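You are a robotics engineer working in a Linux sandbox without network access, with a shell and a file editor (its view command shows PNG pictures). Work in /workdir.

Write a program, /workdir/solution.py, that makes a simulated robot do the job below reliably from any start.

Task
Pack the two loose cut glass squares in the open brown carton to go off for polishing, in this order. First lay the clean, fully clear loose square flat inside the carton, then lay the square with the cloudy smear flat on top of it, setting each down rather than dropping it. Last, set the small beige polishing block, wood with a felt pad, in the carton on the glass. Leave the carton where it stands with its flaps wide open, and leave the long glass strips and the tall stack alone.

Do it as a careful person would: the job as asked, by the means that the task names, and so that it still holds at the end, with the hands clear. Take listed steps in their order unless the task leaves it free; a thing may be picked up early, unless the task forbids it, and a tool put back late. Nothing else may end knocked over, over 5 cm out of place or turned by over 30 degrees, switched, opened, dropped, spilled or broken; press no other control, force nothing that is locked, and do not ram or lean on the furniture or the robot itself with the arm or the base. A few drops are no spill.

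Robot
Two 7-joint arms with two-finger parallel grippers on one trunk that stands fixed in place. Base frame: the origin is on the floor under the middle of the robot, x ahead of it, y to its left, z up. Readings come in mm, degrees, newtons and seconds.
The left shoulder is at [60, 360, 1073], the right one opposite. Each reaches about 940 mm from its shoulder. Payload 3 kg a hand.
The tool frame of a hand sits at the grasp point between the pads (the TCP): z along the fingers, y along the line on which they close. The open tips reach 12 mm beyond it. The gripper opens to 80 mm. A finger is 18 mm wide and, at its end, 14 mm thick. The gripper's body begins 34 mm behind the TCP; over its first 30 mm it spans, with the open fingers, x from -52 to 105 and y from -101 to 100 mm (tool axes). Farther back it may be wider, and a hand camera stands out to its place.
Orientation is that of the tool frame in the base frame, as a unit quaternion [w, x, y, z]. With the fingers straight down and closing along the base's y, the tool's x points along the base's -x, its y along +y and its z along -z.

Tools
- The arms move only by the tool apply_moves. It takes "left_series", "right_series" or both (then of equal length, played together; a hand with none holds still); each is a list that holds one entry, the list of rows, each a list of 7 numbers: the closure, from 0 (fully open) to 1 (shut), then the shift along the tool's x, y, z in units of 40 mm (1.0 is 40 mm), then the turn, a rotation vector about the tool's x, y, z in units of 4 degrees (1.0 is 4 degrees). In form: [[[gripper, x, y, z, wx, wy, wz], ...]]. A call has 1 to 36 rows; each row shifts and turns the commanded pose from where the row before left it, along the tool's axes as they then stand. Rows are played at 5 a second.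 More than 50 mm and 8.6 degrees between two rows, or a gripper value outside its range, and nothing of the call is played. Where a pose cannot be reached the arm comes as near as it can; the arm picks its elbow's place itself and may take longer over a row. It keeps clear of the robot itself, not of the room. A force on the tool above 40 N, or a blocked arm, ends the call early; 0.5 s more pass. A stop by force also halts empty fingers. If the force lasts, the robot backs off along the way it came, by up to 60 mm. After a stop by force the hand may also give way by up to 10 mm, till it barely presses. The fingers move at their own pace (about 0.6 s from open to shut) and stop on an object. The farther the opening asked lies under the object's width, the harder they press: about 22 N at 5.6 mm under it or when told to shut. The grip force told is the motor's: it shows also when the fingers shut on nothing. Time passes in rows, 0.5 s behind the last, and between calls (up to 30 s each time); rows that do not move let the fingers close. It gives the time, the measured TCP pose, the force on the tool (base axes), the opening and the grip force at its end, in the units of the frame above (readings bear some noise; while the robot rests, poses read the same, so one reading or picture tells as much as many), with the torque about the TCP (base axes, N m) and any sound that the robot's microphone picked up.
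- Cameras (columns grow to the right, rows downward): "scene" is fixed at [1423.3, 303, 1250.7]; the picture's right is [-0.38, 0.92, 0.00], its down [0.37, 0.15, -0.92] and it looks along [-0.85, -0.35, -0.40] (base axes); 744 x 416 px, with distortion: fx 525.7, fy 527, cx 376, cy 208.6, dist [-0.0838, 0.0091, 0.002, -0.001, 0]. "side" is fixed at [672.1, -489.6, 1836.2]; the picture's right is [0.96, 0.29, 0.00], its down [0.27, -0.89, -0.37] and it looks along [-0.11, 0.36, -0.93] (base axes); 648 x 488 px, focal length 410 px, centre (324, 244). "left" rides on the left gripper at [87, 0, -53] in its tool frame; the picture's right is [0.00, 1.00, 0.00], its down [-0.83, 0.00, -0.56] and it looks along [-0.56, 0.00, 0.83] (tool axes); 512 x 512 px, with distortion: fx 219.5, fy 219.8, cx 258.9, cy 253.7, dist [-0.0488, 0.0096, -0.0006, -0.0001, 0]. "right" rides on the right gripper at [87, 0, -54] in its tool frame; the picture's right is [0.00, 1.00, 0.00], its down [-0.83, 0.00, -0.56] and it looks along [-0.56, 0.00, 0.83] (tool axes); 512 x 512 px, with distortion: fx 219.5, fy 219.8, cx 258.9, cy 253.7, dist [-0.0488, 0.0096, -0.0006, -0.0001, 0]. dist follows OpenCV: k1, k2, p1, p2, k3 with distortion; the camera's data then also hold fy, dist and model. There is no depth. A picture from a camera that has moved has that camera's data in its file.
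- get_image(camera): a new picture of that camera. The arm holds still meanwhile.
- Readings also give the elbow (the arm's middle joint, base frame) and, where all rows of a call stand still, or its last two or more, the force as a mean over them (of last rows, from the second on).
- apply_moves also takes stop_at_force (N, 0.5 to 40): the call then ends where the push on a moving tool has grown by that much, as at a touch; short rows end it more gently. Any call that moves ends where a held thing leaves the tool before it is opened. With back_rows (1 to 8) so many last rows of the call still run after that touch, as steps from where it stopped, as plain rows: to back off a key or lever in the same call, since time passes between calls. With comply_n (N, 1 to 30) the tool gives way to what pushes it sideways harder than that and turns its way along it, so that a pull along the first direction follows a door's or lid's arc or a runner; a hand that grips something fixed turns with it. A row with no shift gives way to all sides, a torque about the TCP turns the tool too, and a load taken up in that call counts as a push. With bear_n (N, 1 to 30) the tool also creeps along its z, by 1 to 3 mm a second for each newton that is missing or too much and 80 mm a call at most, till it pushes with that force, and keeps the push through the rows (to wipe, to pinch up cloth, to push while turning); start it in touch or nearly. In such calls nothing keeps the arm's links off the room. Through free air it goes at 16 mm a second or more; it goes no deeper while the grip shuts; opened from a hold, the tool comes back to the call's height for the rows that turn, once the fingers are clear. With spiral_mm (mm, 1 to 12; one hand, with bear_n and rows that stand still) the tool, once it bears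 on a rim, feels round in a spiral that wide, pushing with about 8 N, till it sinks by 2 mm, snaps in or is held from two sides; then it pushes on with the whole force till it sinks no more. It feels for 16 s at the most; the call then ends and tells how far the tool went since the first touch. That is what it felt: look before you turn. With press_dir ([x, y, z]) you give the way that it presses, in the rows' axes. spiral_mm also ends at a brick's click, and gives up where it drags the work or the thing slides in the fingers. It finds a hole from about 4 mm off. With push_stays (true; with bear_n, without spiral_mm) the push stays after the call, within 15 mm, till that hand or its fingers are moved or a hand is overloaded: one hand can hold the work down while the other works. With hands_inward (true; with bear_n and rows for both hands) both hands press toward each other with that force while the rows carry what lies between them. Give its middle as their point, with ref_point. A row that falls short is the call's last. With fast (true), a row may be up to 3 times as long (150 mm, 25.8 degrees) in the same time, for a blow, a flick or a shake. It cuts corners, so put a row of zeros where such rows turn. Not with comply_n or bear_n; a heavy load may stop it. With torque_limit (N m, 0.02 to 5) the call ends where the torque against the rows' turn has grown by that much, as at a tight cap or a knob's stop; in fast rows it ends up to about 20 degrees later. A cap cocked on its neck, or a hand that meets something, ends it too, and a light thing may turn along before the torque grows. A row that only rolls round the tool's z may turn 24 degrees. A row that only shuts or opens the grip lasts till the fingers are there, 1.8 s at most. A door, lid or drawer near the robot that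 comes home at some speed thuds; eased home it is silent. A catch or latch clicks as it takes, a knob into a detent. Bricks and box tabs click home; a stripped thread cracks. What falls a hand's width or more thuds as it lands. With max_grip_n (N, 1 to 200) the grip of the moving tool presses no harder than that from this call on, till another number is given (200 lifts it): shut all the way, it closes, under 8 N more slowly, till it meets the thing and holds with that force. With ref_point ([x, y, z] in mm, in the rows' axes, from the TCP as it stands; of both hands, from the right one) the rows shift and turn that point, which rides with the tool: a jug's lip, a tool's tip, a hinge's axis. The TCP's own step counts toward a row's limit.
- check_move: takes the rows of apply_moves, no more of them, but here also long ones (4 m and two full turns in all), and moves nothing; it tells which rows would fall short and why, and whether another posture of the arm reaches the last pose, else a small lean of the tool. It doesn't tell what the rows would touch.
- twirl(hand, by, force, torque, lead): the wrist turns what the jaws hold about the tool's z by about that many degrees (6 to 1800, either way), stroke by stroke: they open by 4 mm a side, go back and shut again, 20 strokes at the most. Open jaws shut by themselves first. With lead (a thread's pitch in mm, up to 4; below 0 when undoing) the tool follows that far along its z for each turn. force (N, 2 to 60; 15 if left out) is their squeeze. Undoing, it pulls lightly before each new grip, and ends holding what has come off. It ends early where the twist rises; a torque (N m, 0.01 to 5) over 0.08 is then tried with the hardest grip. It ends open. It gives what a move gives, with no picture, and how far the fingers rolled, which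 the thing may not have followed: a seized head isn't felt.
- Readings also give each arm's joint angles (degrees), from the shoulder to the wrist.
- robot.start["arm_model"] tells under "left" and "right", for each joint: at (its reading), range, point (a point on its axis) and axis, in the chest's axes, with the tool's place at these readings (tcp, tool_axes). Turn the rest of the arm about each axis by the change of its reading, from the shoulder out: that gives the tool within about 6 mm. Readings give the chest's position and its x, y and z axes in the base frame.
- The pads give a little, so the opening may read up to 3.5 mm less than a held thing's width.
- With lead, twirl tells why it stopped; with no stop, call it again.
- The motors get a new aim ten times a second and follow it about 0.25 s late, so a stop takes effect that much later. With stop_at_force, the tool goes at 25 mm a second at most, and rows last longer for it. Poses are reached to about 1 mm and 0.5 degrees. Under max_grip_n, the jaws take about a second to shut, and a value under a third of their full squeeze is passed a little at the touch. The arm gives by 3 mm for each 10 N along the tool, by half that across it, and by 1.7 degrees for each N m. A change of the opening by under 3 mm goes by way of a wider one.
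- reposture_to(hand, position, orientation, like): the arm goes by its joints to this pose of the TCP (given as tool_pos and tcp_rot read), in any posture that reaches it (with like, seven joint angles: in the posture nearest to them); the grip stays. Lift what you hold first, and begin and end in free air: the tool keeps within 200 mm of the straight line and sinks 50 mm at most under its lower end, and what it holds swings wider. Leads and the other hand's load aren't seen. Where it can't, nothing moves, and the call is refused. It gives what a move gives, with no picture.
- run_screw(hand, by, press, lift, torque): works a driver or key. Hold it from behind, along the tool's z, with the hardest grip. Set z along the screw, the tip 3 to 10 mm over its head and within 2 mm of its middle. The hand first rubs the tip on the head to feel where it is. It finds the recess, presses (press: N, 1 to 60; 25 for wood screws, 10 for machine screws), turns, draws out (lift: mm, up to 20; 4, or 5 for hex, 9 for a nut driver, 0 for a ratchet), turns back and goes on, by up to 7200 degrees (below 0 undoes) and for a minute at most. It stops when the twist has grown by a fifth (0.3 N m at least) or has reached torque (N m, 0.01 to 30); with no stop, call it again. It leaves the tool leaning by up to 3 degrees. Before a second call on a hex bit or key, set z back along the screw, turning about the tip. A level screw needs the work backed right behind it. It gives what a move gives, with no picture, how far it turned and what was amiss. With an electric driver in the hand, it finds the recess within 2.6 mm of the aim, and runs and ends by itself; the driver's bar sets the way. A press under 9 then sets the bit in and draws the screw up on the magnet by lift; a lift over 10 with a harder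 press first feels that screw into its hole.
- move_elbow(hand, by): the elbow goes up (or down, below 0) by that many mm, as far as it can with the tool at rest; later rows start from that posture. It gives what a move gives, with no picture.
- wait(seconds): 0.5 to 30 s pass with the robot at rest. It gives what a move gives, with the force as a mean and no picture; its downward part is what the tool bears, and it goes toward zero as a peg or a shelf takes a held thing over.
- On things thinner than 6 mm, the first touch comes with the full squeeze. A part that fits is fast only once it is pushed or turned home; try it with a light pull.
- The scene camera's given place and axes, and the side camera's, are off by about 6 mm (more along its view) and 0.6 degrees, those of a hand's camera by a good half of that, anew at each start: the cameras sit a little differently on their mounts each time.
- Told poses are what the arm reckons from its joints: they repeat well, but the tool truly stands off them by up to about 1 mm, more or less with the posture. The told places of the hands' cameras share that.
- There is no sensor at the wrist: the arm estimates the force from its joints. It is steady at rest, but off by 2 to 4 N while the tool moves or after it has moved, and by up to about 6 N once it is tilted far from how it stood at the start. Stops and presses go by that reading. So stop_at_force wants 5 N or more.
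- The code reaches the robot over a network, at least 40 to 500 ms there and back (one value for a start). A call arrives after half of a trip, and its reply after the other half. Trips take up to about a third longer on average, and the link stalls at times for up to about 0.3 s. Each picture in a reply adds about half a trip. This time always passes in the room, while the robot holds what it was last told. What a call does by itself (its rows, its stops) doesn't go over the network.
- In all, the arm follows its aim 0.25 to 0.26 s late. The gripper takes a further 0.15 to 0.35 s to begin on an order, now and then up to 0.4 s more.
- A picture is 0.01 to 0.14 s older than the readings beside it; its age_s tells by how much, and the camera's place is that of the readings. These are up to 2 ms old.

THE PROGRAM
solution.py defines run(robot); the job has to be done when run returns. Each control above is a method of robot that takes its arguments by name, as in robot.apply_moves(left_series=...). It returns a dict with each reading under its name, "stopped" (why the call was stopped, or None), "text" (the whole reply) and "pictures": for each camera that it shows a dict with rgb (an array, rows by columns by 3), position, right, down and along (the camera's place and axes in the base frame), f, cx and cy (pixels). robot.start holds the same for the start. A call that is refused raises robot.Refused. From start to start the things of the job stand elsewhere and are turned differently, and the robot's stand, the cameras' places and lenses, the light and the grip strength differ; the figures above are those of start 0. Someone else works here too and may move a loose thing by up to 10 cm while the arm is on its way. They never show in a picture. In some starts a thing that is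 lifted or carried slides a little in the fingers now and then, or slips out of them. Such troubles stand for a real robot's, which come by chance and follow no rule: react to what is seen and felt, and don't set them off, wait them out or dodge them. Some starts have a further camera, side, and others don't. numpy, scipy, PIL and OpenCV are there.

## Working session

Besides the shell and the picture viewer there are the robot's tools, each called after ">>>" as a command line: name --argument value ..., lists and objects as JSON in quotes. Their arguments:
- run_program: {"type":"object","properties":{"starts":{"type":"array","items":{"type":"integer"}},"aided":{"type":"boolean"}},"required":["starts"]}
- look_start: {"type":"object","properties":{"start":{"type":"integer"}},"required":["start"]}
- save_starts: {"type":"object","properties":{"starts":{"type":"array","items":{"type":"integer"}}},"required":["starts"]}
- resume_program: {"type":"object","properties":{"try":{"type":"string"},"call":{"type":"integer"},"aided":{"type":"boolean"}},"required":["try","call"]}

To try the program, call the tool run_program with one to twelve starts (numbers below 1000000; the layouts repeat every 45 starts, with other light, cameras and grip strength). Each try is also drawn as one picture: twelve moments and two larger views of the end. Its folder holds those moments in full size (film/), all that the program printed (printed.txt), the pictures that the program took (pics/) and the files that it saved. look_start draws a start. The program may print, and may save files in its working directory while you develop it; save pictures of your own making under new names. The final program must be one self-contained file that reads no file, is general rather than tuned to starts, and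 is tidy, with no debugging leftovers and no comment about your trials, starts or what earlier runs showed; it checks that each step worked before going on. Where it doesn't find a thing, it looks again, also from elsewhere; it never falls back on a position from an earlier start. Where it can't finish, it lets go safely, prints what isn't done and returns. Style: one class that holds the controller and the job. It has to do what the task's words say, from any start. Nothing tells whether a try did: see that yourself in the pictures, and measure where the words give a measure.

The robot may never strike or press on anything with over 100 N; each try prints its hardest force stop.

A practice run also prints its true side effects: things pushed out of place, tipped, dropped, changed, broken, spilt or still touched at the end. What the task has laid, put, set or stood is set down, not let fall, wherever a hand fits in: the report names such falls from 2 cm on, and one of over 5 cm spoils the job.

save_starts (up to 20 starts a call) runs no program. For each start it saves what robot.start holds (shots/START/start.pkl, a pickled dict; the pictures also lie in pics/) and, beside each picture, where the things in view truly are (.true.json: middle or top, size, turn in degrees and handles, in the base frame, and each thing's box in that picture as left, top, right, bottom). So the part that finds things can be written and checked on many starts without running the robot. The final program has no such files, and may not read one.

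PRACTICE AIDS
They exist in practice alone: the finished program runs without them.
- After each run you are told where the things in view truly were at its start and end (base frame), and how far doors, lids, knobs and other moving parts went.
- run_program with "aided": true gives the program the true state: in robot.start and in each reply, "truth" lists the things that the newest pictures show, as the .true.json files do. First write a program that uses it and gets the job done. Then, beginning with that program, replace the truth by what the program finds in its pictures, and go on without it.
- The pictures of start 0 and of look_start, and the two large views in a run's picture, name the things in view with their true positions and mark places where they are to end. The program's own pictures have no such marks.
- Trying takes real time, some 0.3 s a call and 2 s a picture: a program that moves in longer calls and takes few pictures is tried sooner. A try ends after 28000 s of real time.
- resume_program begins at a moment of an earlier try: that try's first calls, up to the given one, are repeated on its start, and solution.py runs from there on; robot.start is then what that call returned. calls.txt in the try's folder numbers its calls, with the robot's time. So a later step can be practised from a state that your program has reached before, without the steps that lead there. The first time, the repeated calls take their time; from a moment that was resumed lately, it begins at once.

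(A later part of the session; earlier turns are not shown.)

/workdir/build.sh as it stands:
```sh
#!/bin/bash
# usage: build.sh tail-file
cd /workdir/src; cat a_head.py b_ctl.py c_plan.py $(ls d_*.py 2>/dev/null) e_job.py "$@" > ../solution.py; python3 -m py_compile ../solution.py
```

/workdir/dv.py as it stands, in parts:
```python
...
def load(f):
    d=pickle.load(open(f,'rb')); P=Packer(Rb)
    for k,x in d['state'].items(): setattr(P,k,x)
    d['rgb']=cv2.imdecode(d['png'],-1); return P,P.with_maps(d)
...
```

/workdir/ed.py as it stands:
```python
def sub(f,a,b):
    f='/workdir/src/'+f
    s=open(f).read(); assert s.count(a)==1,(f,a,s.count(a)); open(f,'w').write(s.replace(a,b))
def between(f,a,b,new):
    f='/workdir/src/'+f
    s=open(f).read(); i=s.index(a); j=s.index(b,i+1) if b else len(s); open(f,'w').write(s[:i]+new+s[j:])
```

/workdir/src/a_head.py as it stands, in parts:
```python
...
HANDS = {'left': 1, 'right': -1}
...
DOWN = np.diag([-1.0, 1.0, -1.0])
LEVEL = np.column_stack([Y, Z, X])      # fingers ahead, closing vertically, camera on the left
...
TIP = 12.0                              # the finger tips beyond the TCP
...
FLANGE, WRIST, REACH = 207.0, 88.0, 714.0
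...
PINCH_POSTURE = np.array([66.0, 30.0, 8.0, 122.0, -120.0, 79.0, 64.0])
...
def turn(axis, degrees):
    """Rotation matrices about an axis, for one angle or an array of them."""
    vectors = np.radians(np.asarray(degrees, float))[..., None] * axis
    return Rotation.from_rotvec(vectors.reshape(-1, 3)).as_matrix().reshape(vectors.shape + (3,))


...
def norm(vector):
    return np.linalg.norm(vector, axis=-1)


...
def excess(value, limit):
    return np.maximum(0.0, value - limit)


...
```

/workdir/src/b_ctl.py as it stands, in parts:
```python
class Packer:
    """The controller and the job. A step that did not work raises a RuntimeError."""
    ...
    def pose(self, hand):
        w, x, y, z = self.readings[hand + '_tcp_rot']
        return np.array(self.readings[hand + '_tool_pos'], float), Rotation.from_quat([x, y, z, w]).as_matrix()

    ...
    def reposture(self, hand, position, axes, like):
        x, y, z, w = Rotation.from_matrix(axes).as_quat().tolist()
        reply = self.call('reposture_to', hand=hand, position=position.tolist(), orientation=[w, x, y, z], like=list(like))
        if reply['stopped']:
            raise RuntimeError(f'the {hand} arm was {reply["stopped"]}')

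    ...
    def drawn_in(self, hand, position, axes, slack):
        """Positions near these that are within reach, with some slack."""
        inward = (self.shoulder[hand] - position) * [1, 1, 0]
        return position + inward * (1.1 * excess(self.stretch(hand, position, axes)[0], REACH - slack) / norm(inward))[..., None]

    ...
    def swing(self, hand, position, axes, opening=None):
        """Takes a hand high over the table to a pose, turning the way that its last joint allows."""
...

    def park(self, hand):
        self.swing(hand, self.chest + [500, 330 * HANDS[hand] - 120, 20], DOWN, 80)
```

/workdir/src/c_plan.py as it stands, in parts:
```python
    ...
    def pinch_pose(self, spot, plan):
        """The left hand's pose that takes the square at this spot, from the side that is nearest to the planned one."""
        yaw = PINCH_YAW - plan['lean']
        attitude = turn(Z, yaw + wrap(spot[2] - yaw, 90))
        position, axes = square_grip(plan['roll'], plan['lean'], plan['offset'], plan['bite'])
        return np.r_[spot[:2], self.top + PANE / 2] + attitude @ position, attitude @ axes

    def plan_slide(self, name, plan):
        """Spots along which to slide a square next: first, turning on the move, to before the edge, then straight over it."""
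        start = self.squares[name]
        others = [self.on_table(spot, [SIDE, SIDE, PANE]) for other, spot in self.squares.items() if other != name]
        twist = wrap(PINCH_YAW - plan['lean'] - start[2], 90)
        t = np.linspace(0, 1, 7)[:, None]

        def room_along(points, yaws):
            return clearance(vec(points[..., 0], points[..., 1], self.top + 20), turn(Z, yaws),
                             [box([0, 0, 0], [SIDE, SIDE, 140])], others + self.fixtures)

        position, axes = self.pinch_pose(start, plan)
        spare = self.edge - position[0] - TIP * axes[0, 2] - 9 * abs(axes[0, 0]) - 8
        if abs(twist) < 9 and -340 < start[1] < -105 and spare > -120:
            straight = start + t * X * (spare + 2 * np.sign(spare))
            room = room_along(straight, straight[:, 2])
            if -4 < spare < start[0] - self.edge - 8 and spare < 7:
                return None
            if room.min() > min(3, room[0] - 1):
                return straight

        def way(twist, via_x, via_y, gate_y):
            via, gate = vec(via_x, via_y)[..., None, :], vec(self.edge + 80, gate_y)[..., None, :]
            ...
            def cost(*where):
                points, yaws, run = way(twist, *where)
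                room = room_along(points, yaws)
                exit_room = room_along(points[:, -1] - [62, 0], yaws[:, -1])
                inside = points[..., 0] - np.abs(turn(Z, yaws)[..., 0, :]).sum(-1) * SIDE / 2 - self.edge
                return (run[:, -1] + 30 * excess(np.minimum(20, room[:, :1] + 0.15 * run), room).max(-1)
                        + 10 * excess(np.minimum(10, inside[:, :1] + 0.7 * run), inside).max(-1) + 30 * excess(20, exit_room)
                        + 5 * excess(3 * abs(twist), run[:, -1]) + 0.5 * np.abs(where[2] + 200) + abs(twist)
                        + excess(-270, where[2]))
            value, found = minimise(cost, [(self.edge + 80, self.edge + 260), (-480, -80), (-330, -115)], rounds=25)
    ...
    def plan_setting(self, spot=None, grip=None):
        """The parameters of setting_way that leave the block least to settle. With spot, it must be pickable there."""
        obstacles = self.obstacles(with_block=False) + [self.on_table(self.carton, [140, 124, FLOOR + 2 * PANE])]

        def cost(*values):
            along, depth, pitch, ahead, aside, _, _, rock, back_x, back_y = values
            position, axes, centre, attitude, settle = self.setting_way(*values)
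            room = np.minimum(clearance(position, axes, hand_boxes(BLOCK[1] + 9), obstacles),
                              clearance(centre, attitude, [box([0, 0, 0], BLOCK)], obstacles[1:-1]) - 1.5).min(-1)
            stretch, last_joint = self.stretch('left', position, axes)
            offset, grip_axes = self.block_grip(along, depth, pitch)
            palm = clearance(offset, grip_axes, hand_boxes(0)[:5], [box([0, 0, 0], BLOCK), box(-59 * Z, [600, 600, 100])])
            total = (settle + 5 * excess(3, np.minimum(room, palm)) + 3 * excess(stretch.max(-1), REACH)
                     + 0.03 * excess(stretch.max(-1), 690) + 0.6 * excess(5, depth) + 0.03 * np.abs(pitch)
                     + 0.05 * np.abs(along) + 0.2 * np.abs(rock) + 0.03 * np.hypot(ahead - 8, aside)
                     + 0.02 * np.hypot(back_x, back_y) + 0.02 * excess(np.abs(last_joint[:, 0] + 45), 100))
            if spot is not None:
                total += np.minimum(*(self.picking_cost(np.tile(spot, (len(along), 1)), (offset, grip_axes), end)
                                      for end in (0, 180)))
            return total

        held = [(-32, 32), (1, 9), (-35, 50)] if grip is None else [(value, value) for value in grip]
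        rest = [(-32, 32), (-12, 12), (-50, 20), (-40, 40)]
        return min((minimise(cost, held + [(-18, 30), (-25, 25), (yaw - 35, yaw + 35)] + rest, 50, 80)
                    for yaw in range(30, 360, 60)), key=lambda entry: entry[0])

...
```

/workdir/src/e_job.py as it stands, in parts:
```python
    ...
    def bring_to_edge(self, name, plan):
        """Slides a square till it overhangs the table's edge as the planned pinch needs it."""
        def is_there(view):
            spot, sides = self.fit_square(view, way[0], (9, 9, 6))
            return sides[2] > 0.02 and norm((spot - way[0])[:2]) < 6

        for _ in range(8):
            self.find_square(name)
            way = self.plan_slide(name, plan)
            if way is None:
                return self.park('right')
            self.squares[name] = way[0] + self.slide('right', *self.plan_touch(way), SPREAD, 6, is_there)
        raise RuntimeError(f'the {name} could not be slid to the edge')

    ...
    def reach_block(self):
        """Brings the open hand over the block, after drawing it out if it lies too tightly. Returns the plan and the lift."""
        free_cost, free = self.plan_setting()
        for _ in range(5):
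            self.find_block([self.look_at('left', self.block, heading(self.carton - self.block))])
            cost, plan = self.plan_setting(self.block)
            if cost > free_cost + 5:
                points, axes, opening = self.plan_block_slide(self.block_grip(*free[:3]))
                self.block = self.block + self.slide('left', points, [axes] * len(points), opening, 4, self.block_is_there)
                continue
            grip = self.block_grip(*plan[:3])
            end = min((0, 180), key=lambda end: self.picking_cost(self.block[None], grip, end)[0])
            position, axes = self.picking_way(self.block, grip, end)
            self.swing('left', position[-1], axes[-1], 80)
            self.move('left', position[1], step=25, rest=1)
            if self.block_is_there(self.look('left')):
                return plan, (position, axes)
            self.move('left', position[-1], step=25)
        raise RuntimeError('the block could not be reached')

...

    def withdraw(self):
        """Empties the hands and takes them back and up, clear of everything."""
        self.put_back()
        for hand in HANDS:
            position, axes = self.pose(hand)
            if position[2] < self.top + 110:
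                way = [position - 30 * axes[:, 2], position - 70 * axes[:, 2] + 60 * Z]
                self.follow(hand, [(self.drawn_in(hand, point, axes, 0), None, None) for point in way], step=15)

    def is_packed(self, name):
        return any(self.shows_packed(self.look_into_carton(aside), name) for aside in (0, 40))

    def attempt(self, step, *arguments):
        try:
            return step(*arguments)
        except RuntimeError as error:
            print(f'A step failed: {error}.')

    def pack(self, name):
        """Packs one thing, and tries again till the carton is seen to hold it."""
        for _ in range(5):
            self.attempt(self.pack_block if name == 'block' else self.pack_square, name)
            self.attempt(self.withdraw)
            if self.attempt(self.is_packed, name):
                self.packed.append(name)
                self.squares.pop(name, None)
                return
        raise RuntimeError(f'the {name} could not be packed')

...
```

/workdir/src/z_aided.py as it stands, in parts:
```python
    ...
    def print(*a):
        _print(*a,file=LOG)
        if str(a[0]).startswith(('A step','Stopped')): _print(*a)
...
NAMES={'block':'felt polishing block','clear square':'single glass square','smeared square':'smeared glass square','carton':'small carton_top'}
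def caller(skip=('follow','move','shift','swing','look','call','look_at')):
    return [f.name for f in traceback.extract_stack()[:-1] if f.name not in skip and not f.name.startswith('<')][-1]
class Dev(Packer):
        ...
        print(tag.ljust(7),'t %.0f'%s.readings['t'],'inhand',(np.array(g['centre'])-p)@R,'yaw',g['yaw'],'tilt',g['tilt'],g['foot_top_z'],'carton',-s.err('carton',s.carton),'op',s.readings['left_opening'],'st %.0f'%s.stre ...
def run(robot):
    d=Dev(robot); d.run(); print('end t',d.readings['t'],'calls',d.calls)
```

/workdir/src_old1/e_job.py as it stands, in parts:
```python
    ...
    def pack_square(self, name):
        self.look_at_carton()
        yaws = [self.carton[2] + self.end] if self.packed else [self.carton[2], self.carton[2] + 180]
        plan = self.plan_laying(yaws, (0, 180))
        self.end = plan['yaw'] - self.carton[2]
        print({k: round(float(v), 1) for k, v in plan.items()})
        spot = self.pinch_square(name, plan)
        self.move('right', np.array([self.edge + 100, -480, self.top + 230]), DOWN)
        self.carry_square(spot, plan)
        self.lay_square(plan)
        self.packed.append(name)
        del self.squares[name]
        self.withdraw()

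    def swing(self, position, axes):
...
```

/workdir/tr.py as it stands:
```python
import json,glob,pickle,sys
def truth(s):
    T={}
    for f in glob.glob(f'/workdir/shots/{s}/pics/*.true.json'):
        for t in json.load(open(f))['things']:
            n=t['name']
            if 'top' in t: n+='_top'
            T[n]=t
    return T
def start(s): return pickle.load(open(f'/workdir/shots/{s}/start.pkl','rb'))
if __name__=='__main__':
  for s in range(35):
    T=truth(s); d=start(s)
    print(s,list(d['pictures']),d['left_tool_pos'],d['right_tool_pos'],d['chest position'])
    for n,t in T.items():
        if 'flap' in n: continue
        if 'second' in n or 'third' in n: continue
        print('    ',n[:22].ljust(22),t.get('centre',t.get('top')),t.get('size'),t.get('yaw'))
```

View /workdir/runs/027_start63/film.png

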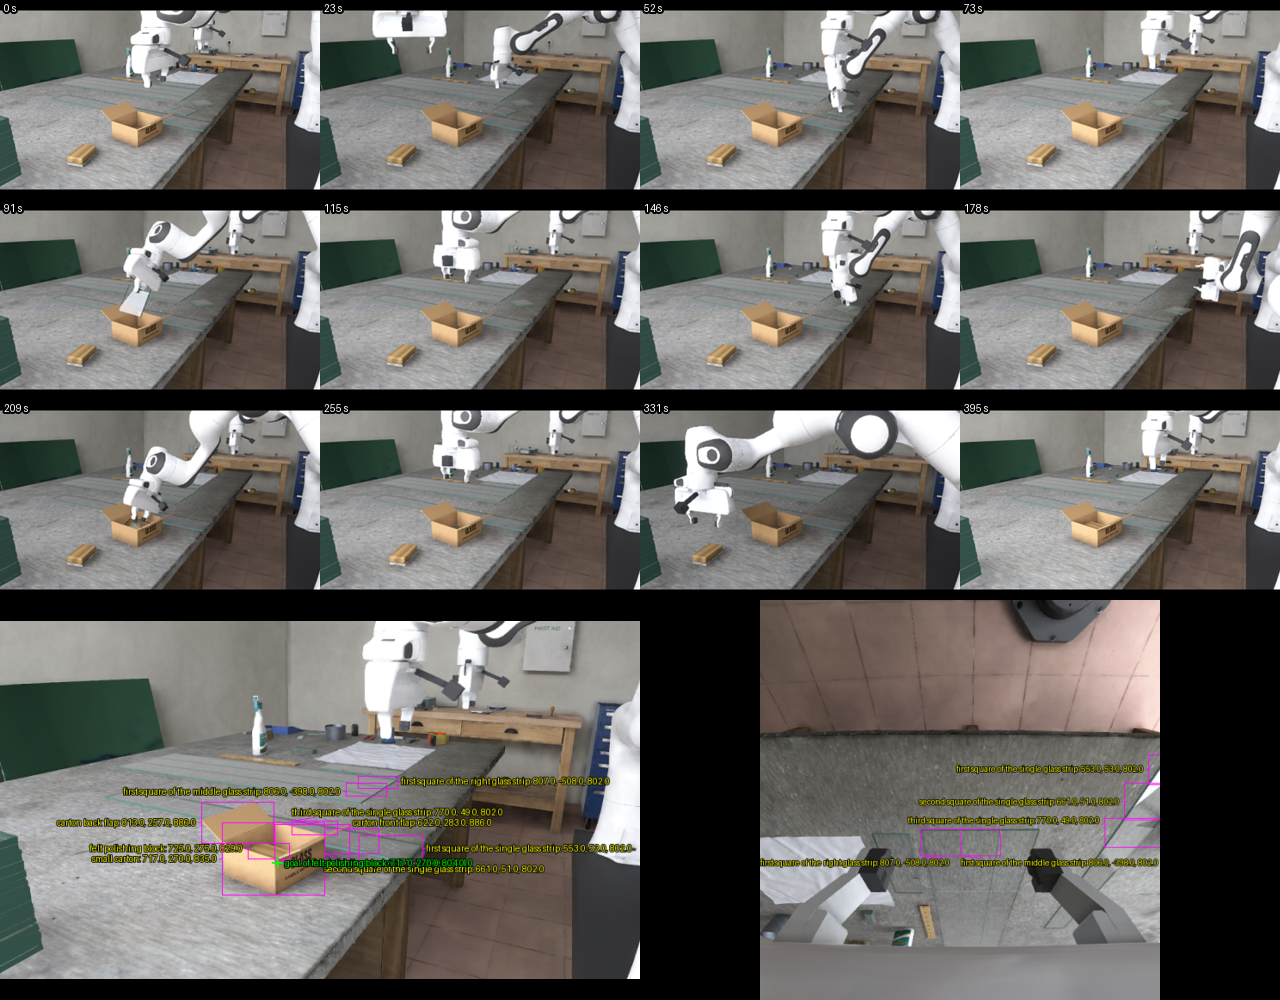

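```bash
cd /workdir && cat > sl.py <<'E'
import re,sys,glob,numpy as np
for f in sorted(sum([glob.glob(f'runs/{p}*/log.txt') for p in sys.argv[1:]],[])):
    out=[];cur=None
    for l in open(f):
        m=re.match(r'(\w+)\s+T?\s*t (\d+) inhand \[(.*?)\].* op ([\d.]+)',l)
        if 'left the tool' in l and 'STOP' in l: cur=None; out.append('OUT'); continue
        if not m: continue
        v=np.array(m[3].split(),float); op=float(m[4])
        if 3<op<7 or 52<op<57 and m[1]=='pack_':
            if cur is None: cur=v; out.append('|sq' if op<7 else '|bl')
            elif np.linalg.norm(v-cur)>1.5: out.append(m[1]+str((v-cur).round(1)))
            cur=v
        else: cur=None
    print(f[5:16],*out)
E
python3 sl.py 021 026 027
```

```text
021_start45 |sq |sq |bl
021_start46 |sq |sq |bl pack_[-0.6  0.3  4.3] pack_[ 1.4  0.2 -0.9]
021_start48 |sq |sq
021_start49 |sq |sq |bl
021_start59 |sq |sq |bl OUT |bl
021_start66 |sq |sq |bl pack_[0.9 1.3 0.8]
026_start48 |sq |sq |bl
026_start50 |sq |sq
026_start51 |sq |sq |bl
026_start52 |sq |sq |bl pack_[0.9 1.2 0.1]
026_start53 |sq
026_start54 |sq |sq |bl
026_start55 |sq
026_start56 |sq |sq pack_[-1.6 -0.4  0.2] |bl pack_[-1.2 -1.5 -0.2]
026_start57 |sq |sq |bl pack_[-0.3 -0.3  3.1]
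026_start58 |sq |sq |bl
027_start60 |sq stand[ 0.3  1.4 -0.6] |sq |bl OUT |bl
027_start61 |sq pack_[ 0.8 -1.1 -0.8] |sq |bl
027_start62 |sq |sq |bl
027_start63 |sq |sq |bl OUT |bl OUT |bl OUT |bl pack_[-1.4 -0.3  6.7]
027_start64 |sq
027_start65 |sq |sq |bl
027_start67 |sq |sq |bl
027_start68 |sq |sq |bl OUT |bl OUT |bl pack_[0.  0.  2.9] pack_[-0.8 -0.7 -3.1]
027_start69 |sq |sq |bl pack_[-1.1 -0.2  1.9] pack_[ 1.2  0.1 -1.6]
027_start70 |sq
027_start71 |sq |sq |bl
027_start72 |sq |sq |bl
```

```bash
cd /workdir && cat > res.sh <<'E'
#!/bin/bash
# usage: res.sh RUN PICNUM  [python statement(s) to run with d]; prints the call number
f=$(ls /workdir/runs/$1/$(printf %02d $2)_*.pkl)
python3 - "$f" "${3:-}" <<'P'
import sys,pickle
f,code=sys.argv[1:3]; d=pickle.load(open(f,'rb')); print('call',d['call'],f,d['state']['packed'],d['state']['cur'])
s=open('/workdir/src/z_aided.py').read(); s=s[:s.index('def run(robot):')]
code=code or "d.finish()"
s+=f'''
def run(robot):
    old=pickle.load(open({f!r},'rb'))
    robot.start.setdefault('chest position',[0.1,0,1073.2])
    d=Dev(robot); d.truth={{**old['truth'],**d.truth}}
    for k,x in old['state'].items(): setattr(d,k,x)
    d.opening={{h:robot.start[h+'_opening'] for h in HANDS}}
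    {code}
    print('end t',d.readings['t'],'calls',d.calls)
'''
open('/workdir/src/z_res.py','w').write(s)
P
/workdir/build.sh z_res.py
E
chmod +x res.sh
python3 - <<'E'
from ed import *
sub('c_plan.py',"0.6 * excess(5, depth)","1.5 * excess(13, depth)")
sub('c_plan.py',"(-32, 32), (1, 9), (-35, 50)]","(-32, 32), (1, 14), (-35, 50)]")
sub('c_plan.py',"+ 0.05 * np.abs(along)","+ 0.15 * np.abs(along)")
E
./res.sh 027_start63 29 "d.packed=list(ORDER[:2]); d.pack('block')"; ls runs/027_start63 | sed -n 25,34p
```

```text
call 106 /workdir/runs/027_start63/29_look_into_carton.pkl ['clear square'] smeared square
25_find_square.pkl
26_pack_square.pkl
27_stand_square.pkl
28_stand_square.pkl
29_look_into_carton.pkl
30_reach_block.pkl
31_reach_block.pkl
32_look_into_carton.pkl
33_look_into_carton.pkl
34_reach_block.pkl
```

>>> resume_program --try "027_start63" --call 106 --aided true

```text
start 63: the program ran to its end; ended at 393 s after 56 calls; force stops 0; side effects: none; picture: runs/028_start63/film.png
truly, at the start (base frame, mm): single glass square middle [669.0, -101.0, 802.0], turned 73.0 degrees; small carton top [717.0, 269.0, 804.0], turned -98.0 degrees; smeared glass square middle [638.0, -283.0, 802.0], turned 136.0 degrees; felt polishing block middle [775.0, 504.0, 815.0], turned -76.0 degrees; carton front flap middle [622.0, 282.0, 886.0], turned to 150.0 degrees (shut 0.0, open 150.0); small carton middle [717.0, 269.0, 835.0], turned -98.0 degrees; carton back flap middle [812.0, 256.0, 886.0], turned to 150.0 degrees (shut 0.0, open 150.0); first square of the left glass strip middle [806.0, -288.0, 802.0], turned -90.0 degrees; first square of the single glass strip middle [553.0, 53.0, 802.0], turned -91.0 degrees; second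 square of the single glass strip middle [661.0, 51.0, 802.0], turned -91.0 degrees; first square of the middle glass strip middle [806.0, -398.0, 802.0], turned -90.0 degrees; third square of the single glass strip middle [770.0, 49.0, 802.0], turned -91.0 degrees
truly, at the end (base frame, mm): single glass square middle [721.0, 285.0, 806.0], turned 172.0 degrees; small carton top [717.0, 270.0, 804.0], turned -98.0 degrees; smeared glass square middle [723.0, 285.0, 811.0], turned -98.0 degrees; felt polishing block middle [721.0, 277.0, 829.0], turned -33.0 degrees; carton back flap middle [813.0, 257.0, 886.0], turned to 150.0 degrees (shut 0.0, open 150.0); carton front flap middle [622.0, 283.0, 886.0], turned to 150.0 degrees (shut 0.0, open 150.0); small carton middle [717.0, 270.0, 835.0], turned -98.0 degrees; third square of the single glass strip middle [770.0, 49.0, 802.0], turned -91.0 degrees; second square of the single glass strip middle [661.0, 51.0, 802.0], turned -91.0 degrees; fourth square of the single glass strip middle [879.0, 48.0, 802.0], turned -91.0 degrees; first square of the single glass strip middle [553.0, 53.0, 802.0], turned -91.0 degrees; fifth square of the single glass strip middle [988.0, 46.0, 802.0], turned -91.0 degrees; first square of the middle glass strip middle [806.0, -398.0, 802.0], turned -90.0 degrees; first square of the right glass strip middle [807.0, -508.0, 802.0], turned -90.0 degrees
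truly, parts that move: carton front flap turns from 0 (shut) to 150 (open) degrees: 150 at the start, 150 to 150 on the way, 150 at the end; carton back flap turns from 0 (shut) to 150 (open) degrees: 150 at the start, 150 to 150 on the way, 150 at the end
A step failed: the left arm was stopped in row 9 (left hand): the held thing left the tool; the commanded pose is now the measured one.
A step failed: the left arm was stopped in row 12 (left hand): the held thing left the tool; the commanded pose is now the measured one.
A step failed: the left arm was stopped in row 8 (left hand): the held thing left the tool; the commanded pose is now the measured one.
```

```bash
cd /workdir && cut -c1-170 runs/028_start63/log.txt | grep -v "fit carton\|PACKED block False\|A step"; grep -n "excess(13\|(1, 14)\|np.abs(along)" src/c_plan.py
```

```text
setting 10.7 None [ 12.8  13.   15.    2.7  -4.2 263.5 -10.4   0.1  -5.5   5.8]
   fit block block_in 0.46 [-0.2 -1.3  0.6] # 1
setting 10.7 [774.8 502.7 -75.4] [ 12.8  13.   15.    2.7  -4.2 263.5 -10.4   0.1  -5.5   5.8]
   fit block block_in 0.52 [-0.1 -1.1  0.7] # 2
pack_   t 242 inhand [13.4  0.6  6.1] yaw -76.0 tilt 0 [800.0, 830.0] carton [-0.2  0.8 -0.4] op 80.0 st 650
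pack_   t 244 inhand [13.4  0.6  6. ] yaw -76.0 tilt 0 [800.0, 830.0] carton [-0.2  0.8 -0.4] op 54.8 st 650
   STOP pack_block stopped in row 9 (left hand): the held thing left the tool; the commanded pose is now the 
setting 10.7 None [15.9 13.  13.2  8.   3.  92.  -9.4 -0.   0.6 -1.6]
   fit block block_in 0.44 [ 0.  -2.  -0.2] # 5
setting 10.7 [780.  492.  -74.2] [17.  13.  12.7  3.1  2.5 91.  -9.1  0.   0.8 -0.8]
   fit block block_in 0.47 [ 0.1 -0.1 -0.7] # 6
   fit block block_in 0.48 [-0.2 -0.5 -0.2] # 7
setting 10.2 [806.8 552.5 -74.2] [ 15.1  13.1  13.8   5.4  -3.  272.2  -9.6  -0.   -3.5   1.9]
   fit block block_in 0.52 [ 0.5 -0.3 -0.2] # 8
pack_   t 296 inhand [14.6 -0.1  5.3] yaw -74.0 tilt 0 [800.0, 830.0] carton [ 0.2  0.9 -0.3] op 80.0 st 690
pack_   t 297 inhand [14.7 -0.1  4.8] yaw -74.0 tilt 0 [800.0, 830.0] carton [ 0.2  0.9 -0.3] op 54.8 st 690
   STOP pack_block stopped in row 12 (left hand): the held thing left the tool; the commanded pose is now the
setting 10.7 None [15.9 13.  13.2  8.   3.  92.  -9.4 -0.   0.6 -1.6]
   fit block block_in 0.44 [-1.  -1.6  0. ] # 11
setting 10.7 [827.  505.4 -72. ] [17.  13.  12.7  7.3  2.5 90.6 -9.1 -0.  -1.   2. ]
   fit block block_in 0.52 [-0.4 -0.4  0.3] # 12
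pack_   t 333 inhand [17.4  1.6  5.1] yaw -72.0 tilt 0 [800.0, 830.0] carton [ 0.3  0.8 -0.3] op 80.0 st 704
pack_   t 335 inhand [17.6  0.6  5.5] yaw -72.0 tilt 0 [800.0, 830.0] carton [ 0.3  0.8 -0.3] op 54.8 st 705
   STOP pack_block stopped in row 8 (left hand): the held thing left the tool; the commanded pose is now the 
setting 10.7 None [15.9 13.  13.2  8.   3.  92.  -9.4 -0.   0.6 -1.6]
   fit block block_in 0.47 [-0.2 -1.8  0.4] # 15
setting 11.2 [827.8 504.2 -71.6] [ -9.8  13.   -4.5   7.1  -2.9 243.8  12.5  -0.   -2.3   1.4]
   fit block block_in 0.49 [ 0.6 -3.   0.3] # 16
pack_   t 372 inhand [-7.8  1.1  2.5] yaw -72.0 tilt 0 [800.0, 830.0] carton [-0.2  0.5 -0.3] op 80.0 st 691
pack_   t 373 inhand [-8.4 -0.1  2.7] yaw -71.0 tilt 0 [800.0, 830.0] carton [-0.2  0.5 -0.3] op 54.8 st 691
pack_   t 378 inhand [-8.4  0.1  3.2] yaw -34.0 tilt 12 [893.0, 942.0] carton [-0.2  0.5 -0.3] op 54.8 st 598
pack_   t 382 inhand [-8.6  0.8  2.9] yaw -34.0 tilt 12 [820.0, 868.0] carton [-0.2  0.5 -0.3] op 54.8 st 597
pack_ T t 384 inhand [-8.5  0.8  2.8] yaw -33.0 tilt 12 [814.0, 862.0] carton [-0.2  0.5 -0.3] op 54.8 st 597
pack_   t 386 inhand [-9.8  0.7 11.7] yaw -33.0 tilt 0 [814.0, 844.0] carton [-0.2  0.5 -0.3] op 63.8 st 597
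pack_   t 388 inhand [-24.3   0.9  90.1] yaw -33.0 tilt 0 [814.0, 844.0] carton [-0.2  0.5 -0.3] op 63.8 st 597
PACKED block True [0, [814.0, 844.0]]
end t 393.3 calls 56
236:                     + 0.03 * excess(stretch.max(-1), 690) + 1.5 * excess(13, depth) + 0.03 * np.abs(pitch)
237:                     + 0.15 * np.abs(along) + 0.2 * np.abs(rock) + 0.03 * np.hypot(ahead - 8, aside)
244:        held = [(-32, 32), (1, 14), (-35, 50)] if grip is None else [(value, value) for value in grip]
```

```bash
cd /workdir && python3 - <<'E'
from ed import *
sub('c_plan.py',"1.5 * excess(13, depth)","1.2 * excess(8, depth)")
sub('c_plan.py',"(-32, 32), (1, 14), (-35, 50)]","(-32, 32), (1, 12), (-35, 50)]")
sub('c_plan.py',"+ 0.15 * np.abs(along)","+ 0.1 * np.abs(along)")
E
cat > src/z_t2.py <<'E'

def run(robot):
    P=Packer(robot); P.top=800; P.edge=450
    P.swing('right',np.array([500,-520,1093.]),DOWN,80)
    for roll in (0,180):
      for yaw in (-4,-10,-18):
        for x in (370,385,420,435,470):
            out=[]
            for y in (-120,-200,-230,-260,-290,-320,-350):
                axes=turn(Z,yaw)@LEVEL@turn(Z,roll)
                try: P.reposture('left',np.array([x,y,992.]),axes,PINCH_POSTURE-[0,0,0,0,0,0,roll])
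                except RuntimeError as e: out.append('R'); continue
                d=(-190*Z)@axes/40/7
                r=robot.check_move(left_series=[[[0.5,*d.tolist(),0,0,0]]*7+[[0.5,0,0,0.25,0,0,0]]*5])
                t=r['text']; out.append('body' if 'body' in t else 'arm' if 'other arm' in t else 'short' if 'short by' in t else 'ok')
                if 'body' in t and y<-200: break
            print(roll,yaw,x,out)
    print(t)
E
./build.sh z_t2.py; sed -n 58,66p src/c_plan.py
```

```text
                room = clearance(position, axes, hand_boxes(gap), obstacles).min(-1)
                stretch, last_joint = self.stretch('left', position, axes)
                unwound = np.abs(last_joint[:, 0] + 45 + roll / 2)
                total = (last + 5 * excess(2.5, room) + 3 * excess(stretch.max(-1), REACH) + 0.5 * short
                         + 0.03 * excess(stretch.max(-1), 690) + 0.3 * excess(slope, 60) + 0.05 * np.abs(steep - 68)
                         + 0.02 * np.abs(opening - 45) + roll / 120 + 0.01 * excess(unwound, 60)
                         + 20 * (roll > 0) * (last_joint[:, 0] > -120))
                if grip is None:
                    held = square_grip(roll, lean, offset, bite)
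```

>>> run_program --starts '[64]' --aided true

```text
start 64: the program ran to its end; ended at 307 s after 367 calls; force stops 0; side effects: none; picture: runs/029_start64/film.png
truly, at the start (base frame, mm): single glass square middle [547.0, -351.0, 802.0], turned 176.0 degrees; small carton top [812.0, 297.0, 804.0], turned -176.0 degrees; smeared glass square middle [523.0, -535.0, 802.0], turned 47.0 degrees; felt polishing block middle [691.0, 448.0, 815.0], turned 120.0 degrees; carton back flap middle [819.0, 201.0, 886.0], turned to 150.0 degrees (shut 0.0, open 150.0); small carton middle [812.0, 297.0, 835.0], turned -176.0 degrees; carton front flap middle [805.0, 393.0, 886.0], turned to 150.0 degrees (shut 0.0, open 150.0); first square of the left glass strip middle [756.0, -388.0, 802.0], turned -90.0 degrees; second square of the single glass strip middle [611.0, -49.0, 802.0], turned -91.0 degrees; third square of the single glass strip middle [720.0, -51.0, 802.0], turned -91.0 degrees; first square of the middle glass strip middle [756.0, -498.0, 802.0], turned -90.0 degrees; first square of the single glass strip middle [502.0, -47.0, 802.0], turned -91.0 degrees; fourth square of the single glass strip middle [829.0, -52.0, 802.0], turned -91.0 degrees; second square of the left glass strip middle [865.0, -388.0, 802.0], turned -90.0 degrees; first square of the right glass strip middle [757.0, -608.0, 802.0], turned -90.0 degrees; second square of the middle glass strip middle [865.0, -497.0, 802.0], turned -90.0 degrees
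truly, at the end (base frame, mm): single glass square middle [547.0, -351.0, 802.0], turned 176.0 degrees; small carton top [812.0, 297.0, 804.0], turned -176.0 degrees; smeared glass square middle [523.0, -535.0, 802.0], turned 47.0 degrees; felt polishing block middle [691.0, 448.0, 815.0], turned 120.0 degrees; first square of the left glass strip middle [756.0, -388.0, 802.0], turned -90.0 degrees; first square of the single glass strip middle [502.0, -47.0, 802.0], turned -91.0 degrees; first square of the middle glass strip middle [756.0, -498.0, 802.0], turned -90.0 degrees; second square of the single glass strip middle [611.0, -49.0, 802.0], turned -91.0 degrees; first square of the right glass strip middle [757.0, -608.0, 802.0], turned -90.0 degrees; third square of the single glass strip middle [720.0, -51.0, 802.0], turned -91.0 degrees; second square of the left glass strip middle [865.0, -388.0, 802.0], turned -90.0 degrees
truly, parts that move: carton back flap turns from 0 (shut) to 150 (open) degrees: 150 at the start, 150 to 150 on the way, 150 at the end; carton front flap turns from 0 (shut) to 150 (open) degrees: 150 at the start, 150 to 150 on the way, 150 at the end
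0 -4 370 ['ok', 'ok', 'ok', 'R', 'R', 'R', 'R']
0 -4 385 ['ok', 'ok', 'ok', 'body']
0 -4 420 ['ok', 'ok', 'ok', 'ok', 'body']
0 -4 435 ['ok', 'ok', 'ok', 'ok', 'ok', 'body']
0 -4 470 ['ok', 'ok', 'ok', 'ok', 'ok', 'ok', 'ok']
0 -10 370 ['ok', 'ok', 'ok', 'ok', 'R', 'R', 'R']
0 -10 385 ['ok', 'ok', 'ok', 'ok', 'body']
0 -10 420 ['ok', 'ok', 'ok', 'ok', 'ok', 'body']
0 -10 435 ['ok', 'ok', 'ok', 'ok', 'ok', 'ok', 'body']
0 -10 470 ['ok', 'ok', 'ok', 'ok', 'ok', 'ok', 'ok']
0 -18 370 ['ok', 'ok', 'ok', 'ok', 'ok', 'body']
0 -18 385 ['ok', 'ok', 'ok', 'ok', 'ok', 'ok', 'body']
0 -18 420 ['ok', 'ok', 'ok', 'ok', 'ok', 'ok', 'ok']
0 -18 435 ['ok', 'ok', 'ok', 'ok', 'ok', 'ok', 'ok']
0 -18 470 ['ok', 'ok', 'ok', 'ok', 'ok', 'ok', 'ok']
180 -4 370 ['ok', 'ok', 'ok', 'R', 'R', 'R', 'R']
180 -4 385 ['ok', 'ok', 'ok', 'body']
180 -4 420 ['ok', 'ok', 'ok', 'ok', 'body']
180 -4 435 ['ok', 'ok', 'ok', 'ok', 'ok', 'body']
180 -4 470 ['ok', 'ok', 'ok', 'ok', 'ok', 'ok', 'ok']
180 -10 370 ['ok', 'ok', 'ok', 'ok', 'R', 'R', 'R']
180 -10 385 ['ok', 'ok', 'ok', 'ok', 'body']
180 -10 420 ['ok', 'ok', 'ok', 'ok', 'ok', 'body']
180 -10 435 ['ok', 'ok', 'ok', 'ok', 'ok', 'ok', 'body']
180 -10 470 ['ok', 'ok', 'ok', 'ok', 'ok', 'ok', 'ok']
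180 -18 370 ['ok', 'ok', 'ok', 'ok', 'ok', 'body']
180 -18 385 ['ok', 'ok', 'ok', 'ok', 'ok', 'ok', 'body']
180 -18 420 ['ok', 'ok', 'ok', 'ok', 'ok', 'ok', 'ok']
180 -18 435 ['ok', 'ok', 'ok', 'ok', 'ok', 'ok', 'ok']
180 -18 470 ['ok', 'ok', 'ok', 'ok', 'ok', 'ok', 'ok']
every row is in reach
```

```bash
cd /workdir && cat t1.py && sed -n 66,76p src/c_plan.py && cat > e1.py <<'E'
from ed import *
between('c_plan.py',"        position, axes = self.pinch_pose(start, plan)\n","            straight = start","""        spare, trunk_room = self.pinch_room(start, plan)
        leftmost = start[1] + 20 - self.pinch_room(start + twist * Z, plan)[1]
        if abs(twist) < 9 and -340 < start[1] < -105 and spare > -120 and trunk_room > 0:
""".replace('leftmost','limit'))
sub('c_plan.py',"+ excess(-270, where[2]))","+ excess(-270, where[2]) + 8 * excess(limit, where[2]))")
sub('c_plan.py',"    def plan_slide(self, name, plan):",'''    def pinch_room(self, spot, plan):
        """How far ahead of this spot a square could lie for the pinch, and how well the forearm would then clear the trunk."""
        position, axes = self.pinch_pose(spot, plan)
        spare = self.edge - position[0] - TIP * axes[0, 2] - 9 * abs(axes[0, 0]) - 8
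        wrist = position + spare * X - (FLANGE + 50) * axes[:, 2] - self.chest
        return spare, wrist[1] + 1.1 * wrist[0] + 20

    def plan_slide(self, name, plan):''')
between('b_ctl.py',"    def park(self, hand):",None,'''    def park(self, hand):
        """Takes a hand to its own side, by its joints if the straight way is barred."""
        position = self.chest + [500, 365 * HANDS[hand] - 155, 20]
        try:
            self.swing(hand, position, DOWN, 80)
        except RuntimeError:
            self.reposture(hand, position, DOWN, self.robot.start[hand + '_joint angles'])
''')
between('e_job.py',"    def withdraw(self):","    def is_packed(",'''    def withdraw(self):
        """Empties the hands and takes them back and up, clear of everything."""
        self.attempt(self.put_back)
        for hand in HANDS:
            position, axes = self.pose(hand)
            if position[2] < self.top + 110:
                for point in position - 30 * axes[:, 2], position - 50 * axes[:, 2] + 80 * Z:
                    self.attempt(self.move, hand, self.drawn_in(hand, point, axes, 0), step=15)
        for hand in HANDS:
            if hand == 'right' or self.pose(hand)[0][1] < -50:
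                self.attempt(self.park, hand)

''')
sub('e_job.py',"""    def attempt(self, step, *arguments):
        try:
            return step(*arguments)""","""    def attempt(self, action, *arguments, **options):
        try:
            return action(*arguments, **options)""")
sub('e_job.py',"            self.attempt(self.withdraw)\n","            self.withdraw()\n")
sub('e_job.py',"for _ in range(5):\n            self.attempt(self.pack_block","for _ in range(8):\n            self.attempt(self.pack_block")
sub('z_aided.py',"skip=('follow','move','shift','swing','look','call','look_at')","skip=('follow','move','shift','swing','look','call','look_at','attempt')")
E
python3 e1.py && ./build.sh z_aided.py
```

```text
from solution import *
import pickle,time,sys
from tr import start
np.set_printoptions(precision=0,suppress=True,linewidth=200)
class Rb: start=start(0)
LAY={l['s']:l for l in pickle.load(open('layouts.pkl','rb'))}
def mk(s):
    l=LAY[s]; P=Packer(Rb); P.top=800.; P.edge=round((l['sp'][0]-52)/50)*50.; ys=l['sp'][1]
    P.carton=np.r_[l['c'],l['cy']]; P.block=np.r_[l['b'],l['by']]; P.squares={'clear square':np.r_[l['g1'],l['g1y']],'smeared square':np.r_[l['g2'],l['g2y']]}
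    P.fixtures=[box([P.edge+425,ys+662,888],[120,120,178]),box([P.edge+350,ys-6,802.5],[710,125,5]),box([P.edge+600,ys-450,802.5],[700,330,5])]
    return P
if __name__=='__main__':
  for s in LAY:
    P=mk(s)
    t=time.time(); c,pl=P.plan_laying([P.carton[2],P.carton[2]+180],(0,180)); p,R,g=P.laying_way(**pl); st,q=P.stretch('left',p,R)
    out=[]
    for n in ('clear square','smeared square'):
        for k in range(4):
            w=P.plan_slide(n,pl)
            if w is None: break
            P.squares[n]=w[-1]
        out+=[k,P.squares[n][:2]-[P.edge,0]]; del P.squares[n]
    print(s,'%.1f'%c,np.array(list(pl.values())),'room %.1f st %.0f q %.0f'%(clearance(p,R,hand_boxes(g),P.obstacles()).min(),st.max(),q[2]),*out,'%.1f'%(time.time()-t))
                    held = square_grip(roll, lean, offset, bite)
                    palm = clearance(*held, hand_boxes(0)[:6], [box([0, 0, 0], [SIDE, SIDE, PANE])])
                    on_table = -apply(turn(Z, PINCH_YAW - lean), held[0])[:, 0] - TIP - 9
                    total += (0.05 * np.abs(lean) + 0.05 * np.abs(offset) + 0.3 * (14 - bite) + excess(6, palm)
                              + excess(18, on_table))
                return total
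            value, found = minimise(cost, bounds, rounds=45 if grip is None else 25)
            plans.append((value, (yaw, roll, *found)))
        value, best = min(plans)
        return value, dict(zip('yaw roll lean offset bite steep slope last opening short'.split(), best))
```

```bash
cd /workdir && sed -i 's/out+=\[k,P.squares\[n\]\[:2\]-\[P.edge,0\]\]/out+=[k,P.squares[n][:2]-[P.edge,0],"tr%.0f"%P.pinch_room(P.squares[n],pl)[1]]/; s/print(s,/print(s,P.edge,/' t1.py && time python3 t1.py
```

```text
0 500.0 28.9 [36.  0. -0.  1. 14. 63. 62. 27. 54.  0.] room 2.6 st 714 q -30 2 [  16. -199.] tr122 2 [  16. -270.] tr51 1.9
1 550.0 27.5 [338.   0.   1.   0.  14.  68.  64.  26.  45.   0.] room 2.5 st 684 q -113 2 [  16. -189.] tr186 1 [  17. -331.] tr29 1.9
2 500.0 27.7 [313.   0.   1.  -0.  14.  68.  64.  26.  45.   0.] room 2.5 st 489 q -129 2 [  16. -188.] tr132 2 [  16. -270.] tr50 2.0
3 500.0 28.1 [-10.   0.   0.  -2.  14.  62.  64.  26.  46.   0.] room 2.6 st 699 q -88 2 [  17. -200.] tr118 2 [  17. -270.] tr48 1.9
4 500.0 27.6 [331.   0.   1.  -0.  14.  68.  64.  26.  44.   0.] room 2.5 st 664 q -118 1 [  16. -205.] tr116 2 [  16. -270.] tr50 1.7
5 450.0 27.4 [52.  0.  0. -1. 14. 68. 64. 26. 46.  0.] room 2.5 st 421 q -20 2 [  17. -200.] tr64 2 [  17. -244.] tr20 1.9
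6 450.0 27.4 [-26.   0.   0.  -1.  14.  68.  64.  26.  46.   0.] room 2.5 st 514 q -99 2 [  17. -200.] tr64 2 [  17. -244.] tr20 1.9
7 550.0 27.5 [327.   0.   1.  -0.  14.  68.  64.  26.  45.   0.] room 2.5 st 535 q -111 1 [  15. -219.] tr188 2 [  16. -270.] tr105 1.8
8 450.0 27.5 [101.   0.   1.   0.  14.  68.  64.  26.  46.   0.] room 2.5 st 600 q 24 1 [  17. -121.] tr123 2 [  16. -245.] tr20 1.9
9 450.0 28.0 [ 9.  0.  1. -1. 14. 63. 64. 26. 43.  0.] room 2.5 st 699 q -65 2 [  16. -200.] tr65 2 [  16. -245.] tr20 1.8
10 450.0 27.4 [78.  0.  0. -1. 14. 68. 64. 26. 46.  0.] room 2.5 st 520 q 9 2 [  17. -201.] tr63 2 [  17. -244.] tr20 2.0
11 500.0 30.3 [316.   0.  10. -21.  14.  64.  64.  26.  45.   0.] room 2.5 st 714 q -141 2 [  21. -200.] tr109 2 [  21. -270.] tr39 1.7
12 550.0 27.4 [27.  0.  1. -0. 14. 68. 64. 26. 46.  0.] room 2.5 st 676 q -59 1 [  14. -282.] tr137 2 [  16. -270.] tr105 1.8
13 500.0 27.4 [28.  0.  0. -1. 14. 68. 64. 26. 46.  0.] room 2.5 st 570 q -50 2 [  17. -200.] tr119 2 [  17. -270.] tr49 1.9
14 500.0 36.0 [-18.   0.   1. -35.   5.  54.  62.  27.  21.   4.] room 2.5 st 714 q -106 2 [  32. -200.] tr88 2 [  32. -268.] tr20 1.8
15 500.0 27.4 [79.  0.  0. -1. 14. 68. 64. 26. 46.  0.] room 2.5 st 553 q 3 1 [  18. -118.] tr160 2 [  17. -270.] tr50 1.9
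16 450.0 27.4 [-10.   0.   0.  -1.  14.  68.  64.  26.  46.   0.] room 2.5 st 634 q -96 2 [  17. -200.] tr64 2 [  17. -244.] tr20 1.9
17 500.0 27.4 [44.  0.  1.  0. 14. 68. 64. 26. 45.  0.] room 2.5 st 682 q -45 2 [  16. -200.] tr120 2 [  16. -270.] tr50 1.8
18 500.0 27.4 [82.  0.  0. -1. 14. 68. 64. 26. 46.  0.] room 2.5 st 593 q 3 2 [  17. -125.] tr194 2 [  17. -201.] tr119 2.0
19 450.0 27.4 [ 4.  0.  0. -1. 14. 68. 64. 26. 46.  0.] room 2.5 st 631 q -80 2 [  17. -244.] tr20 2 [  17. -244.] tr20 1.9
20 550.0 29.3 [39.  0. -0. -0. 12. 62. 61. 27. 48.  0.] room 2.5 st 712 q -35 2 [  18. -200.] tr174 2 [  18. -270.] tr104 1.8
21 500.0 31.8 [ 47. 180. -10.  27.  14.  64.  64.  26.  45.   0.] room 2.6 st 714 q -201 2 [  17. -200.] tr137 2 [  17. -270.] tr67 1.8
22 550.0 27.4 [28.  0.  0. -1. 14. 68. 64. 26. 46.  0.] room 2.5 st 529 q -40 2 [  17. -200.] tr174 2 [  17. -270.] tr105 2.0
23 550.0 29.7 [-6.  0.  1. -3. 12. 60. 64. 26. 33.  0.] room 2.5 st 713 q -77 2 [  19. -200.] tr173 2 [  19. -270.] tr103 1.8
24 500.0 27.4 [20.  0.  0. -1. 14. 68. 64. 26. 46.  0.] room 2.5 st 644 q -48 1 [  18. -222.] tr51 2 [  17. -270.] tr49 1.8
25 450.0 27.6 [110.   0.   1.  -0.  14.  68.  64.  26.  46.   0.] room 2.5 st 580 q 34 2 [  16. -231.] tr35 2 [  16. -245.] tr20 1.9
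26 500.0 36.8 [ 71. 180. -19.  27.  14.  66.  64.  31.  49.   0.] room 2.5 st 714 q -189 2 [  21. -200.] tr128 2 [  21. -270.] tr58 1.7
27 500.0 27.7 [320.   0.   1.   0.  14.  68.  64.  26.  45.   0.] room 2.5 st 612 q -131 2 [  16. -201.] tr120 2 [  16. -270.] tr50 1.9
28 500.0 28.5 [-51.   0.   3.  -0.  14.  63.  64.  26.  44.   0.] room 2.5 st 700 q -136 2 [  16. -200.] tr122 2 [  16. -270.] tr52 1.8
29 450.0 27.4 [36.  0.  0. -1. 14. 68. 64. 26. 46.  0.] room 2.5 st 539 q -35 2 [  17. -200.] tr64 2 [  17. -244.] tr20 1.9
30 500.0 52.5 [ 32. 180. -10.  37.   5.  52.  58.  31.  14.  10.] room 1.0 st 714 q -201 2 [  26. -200.] tr148 2 [  26. -270.] tr79 1.8
31 450.0 27.4 [-2.  0.  0. -1. 14. 68. 64. 26. 46.  0.] room 2.5 st 400 q -96 2 [  17. -183.] tr81 2 [  17. -244.] tr20 2.0
32 450.0 27.4 [86.  0.  0. -1. 14. 68. 64. 26. 46.  0.] room 2.5 st 583 q -2 2 [  17. -200.] tr64 2 [  17. -244.] tr20 2.1
33 500.0 39.8 [-80.   0.  21. -26.   6.  63.  63.  32.  42.   0.] room 2.6 st 713 q -159 2 [  31. -210.] tr107 2 [  31. -270.] tr47 1.9
34 550.0 27.6 [15.  0.  3. -0. 14. 68. 64. 26. 43.  0.] room 2.5 st 689 q -60 2 [  16. -200.] tr178 2 [  16. -270.] tr108 2.0
real	1m6.086s
user	1m5.706s
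sys	0m0.464s
```

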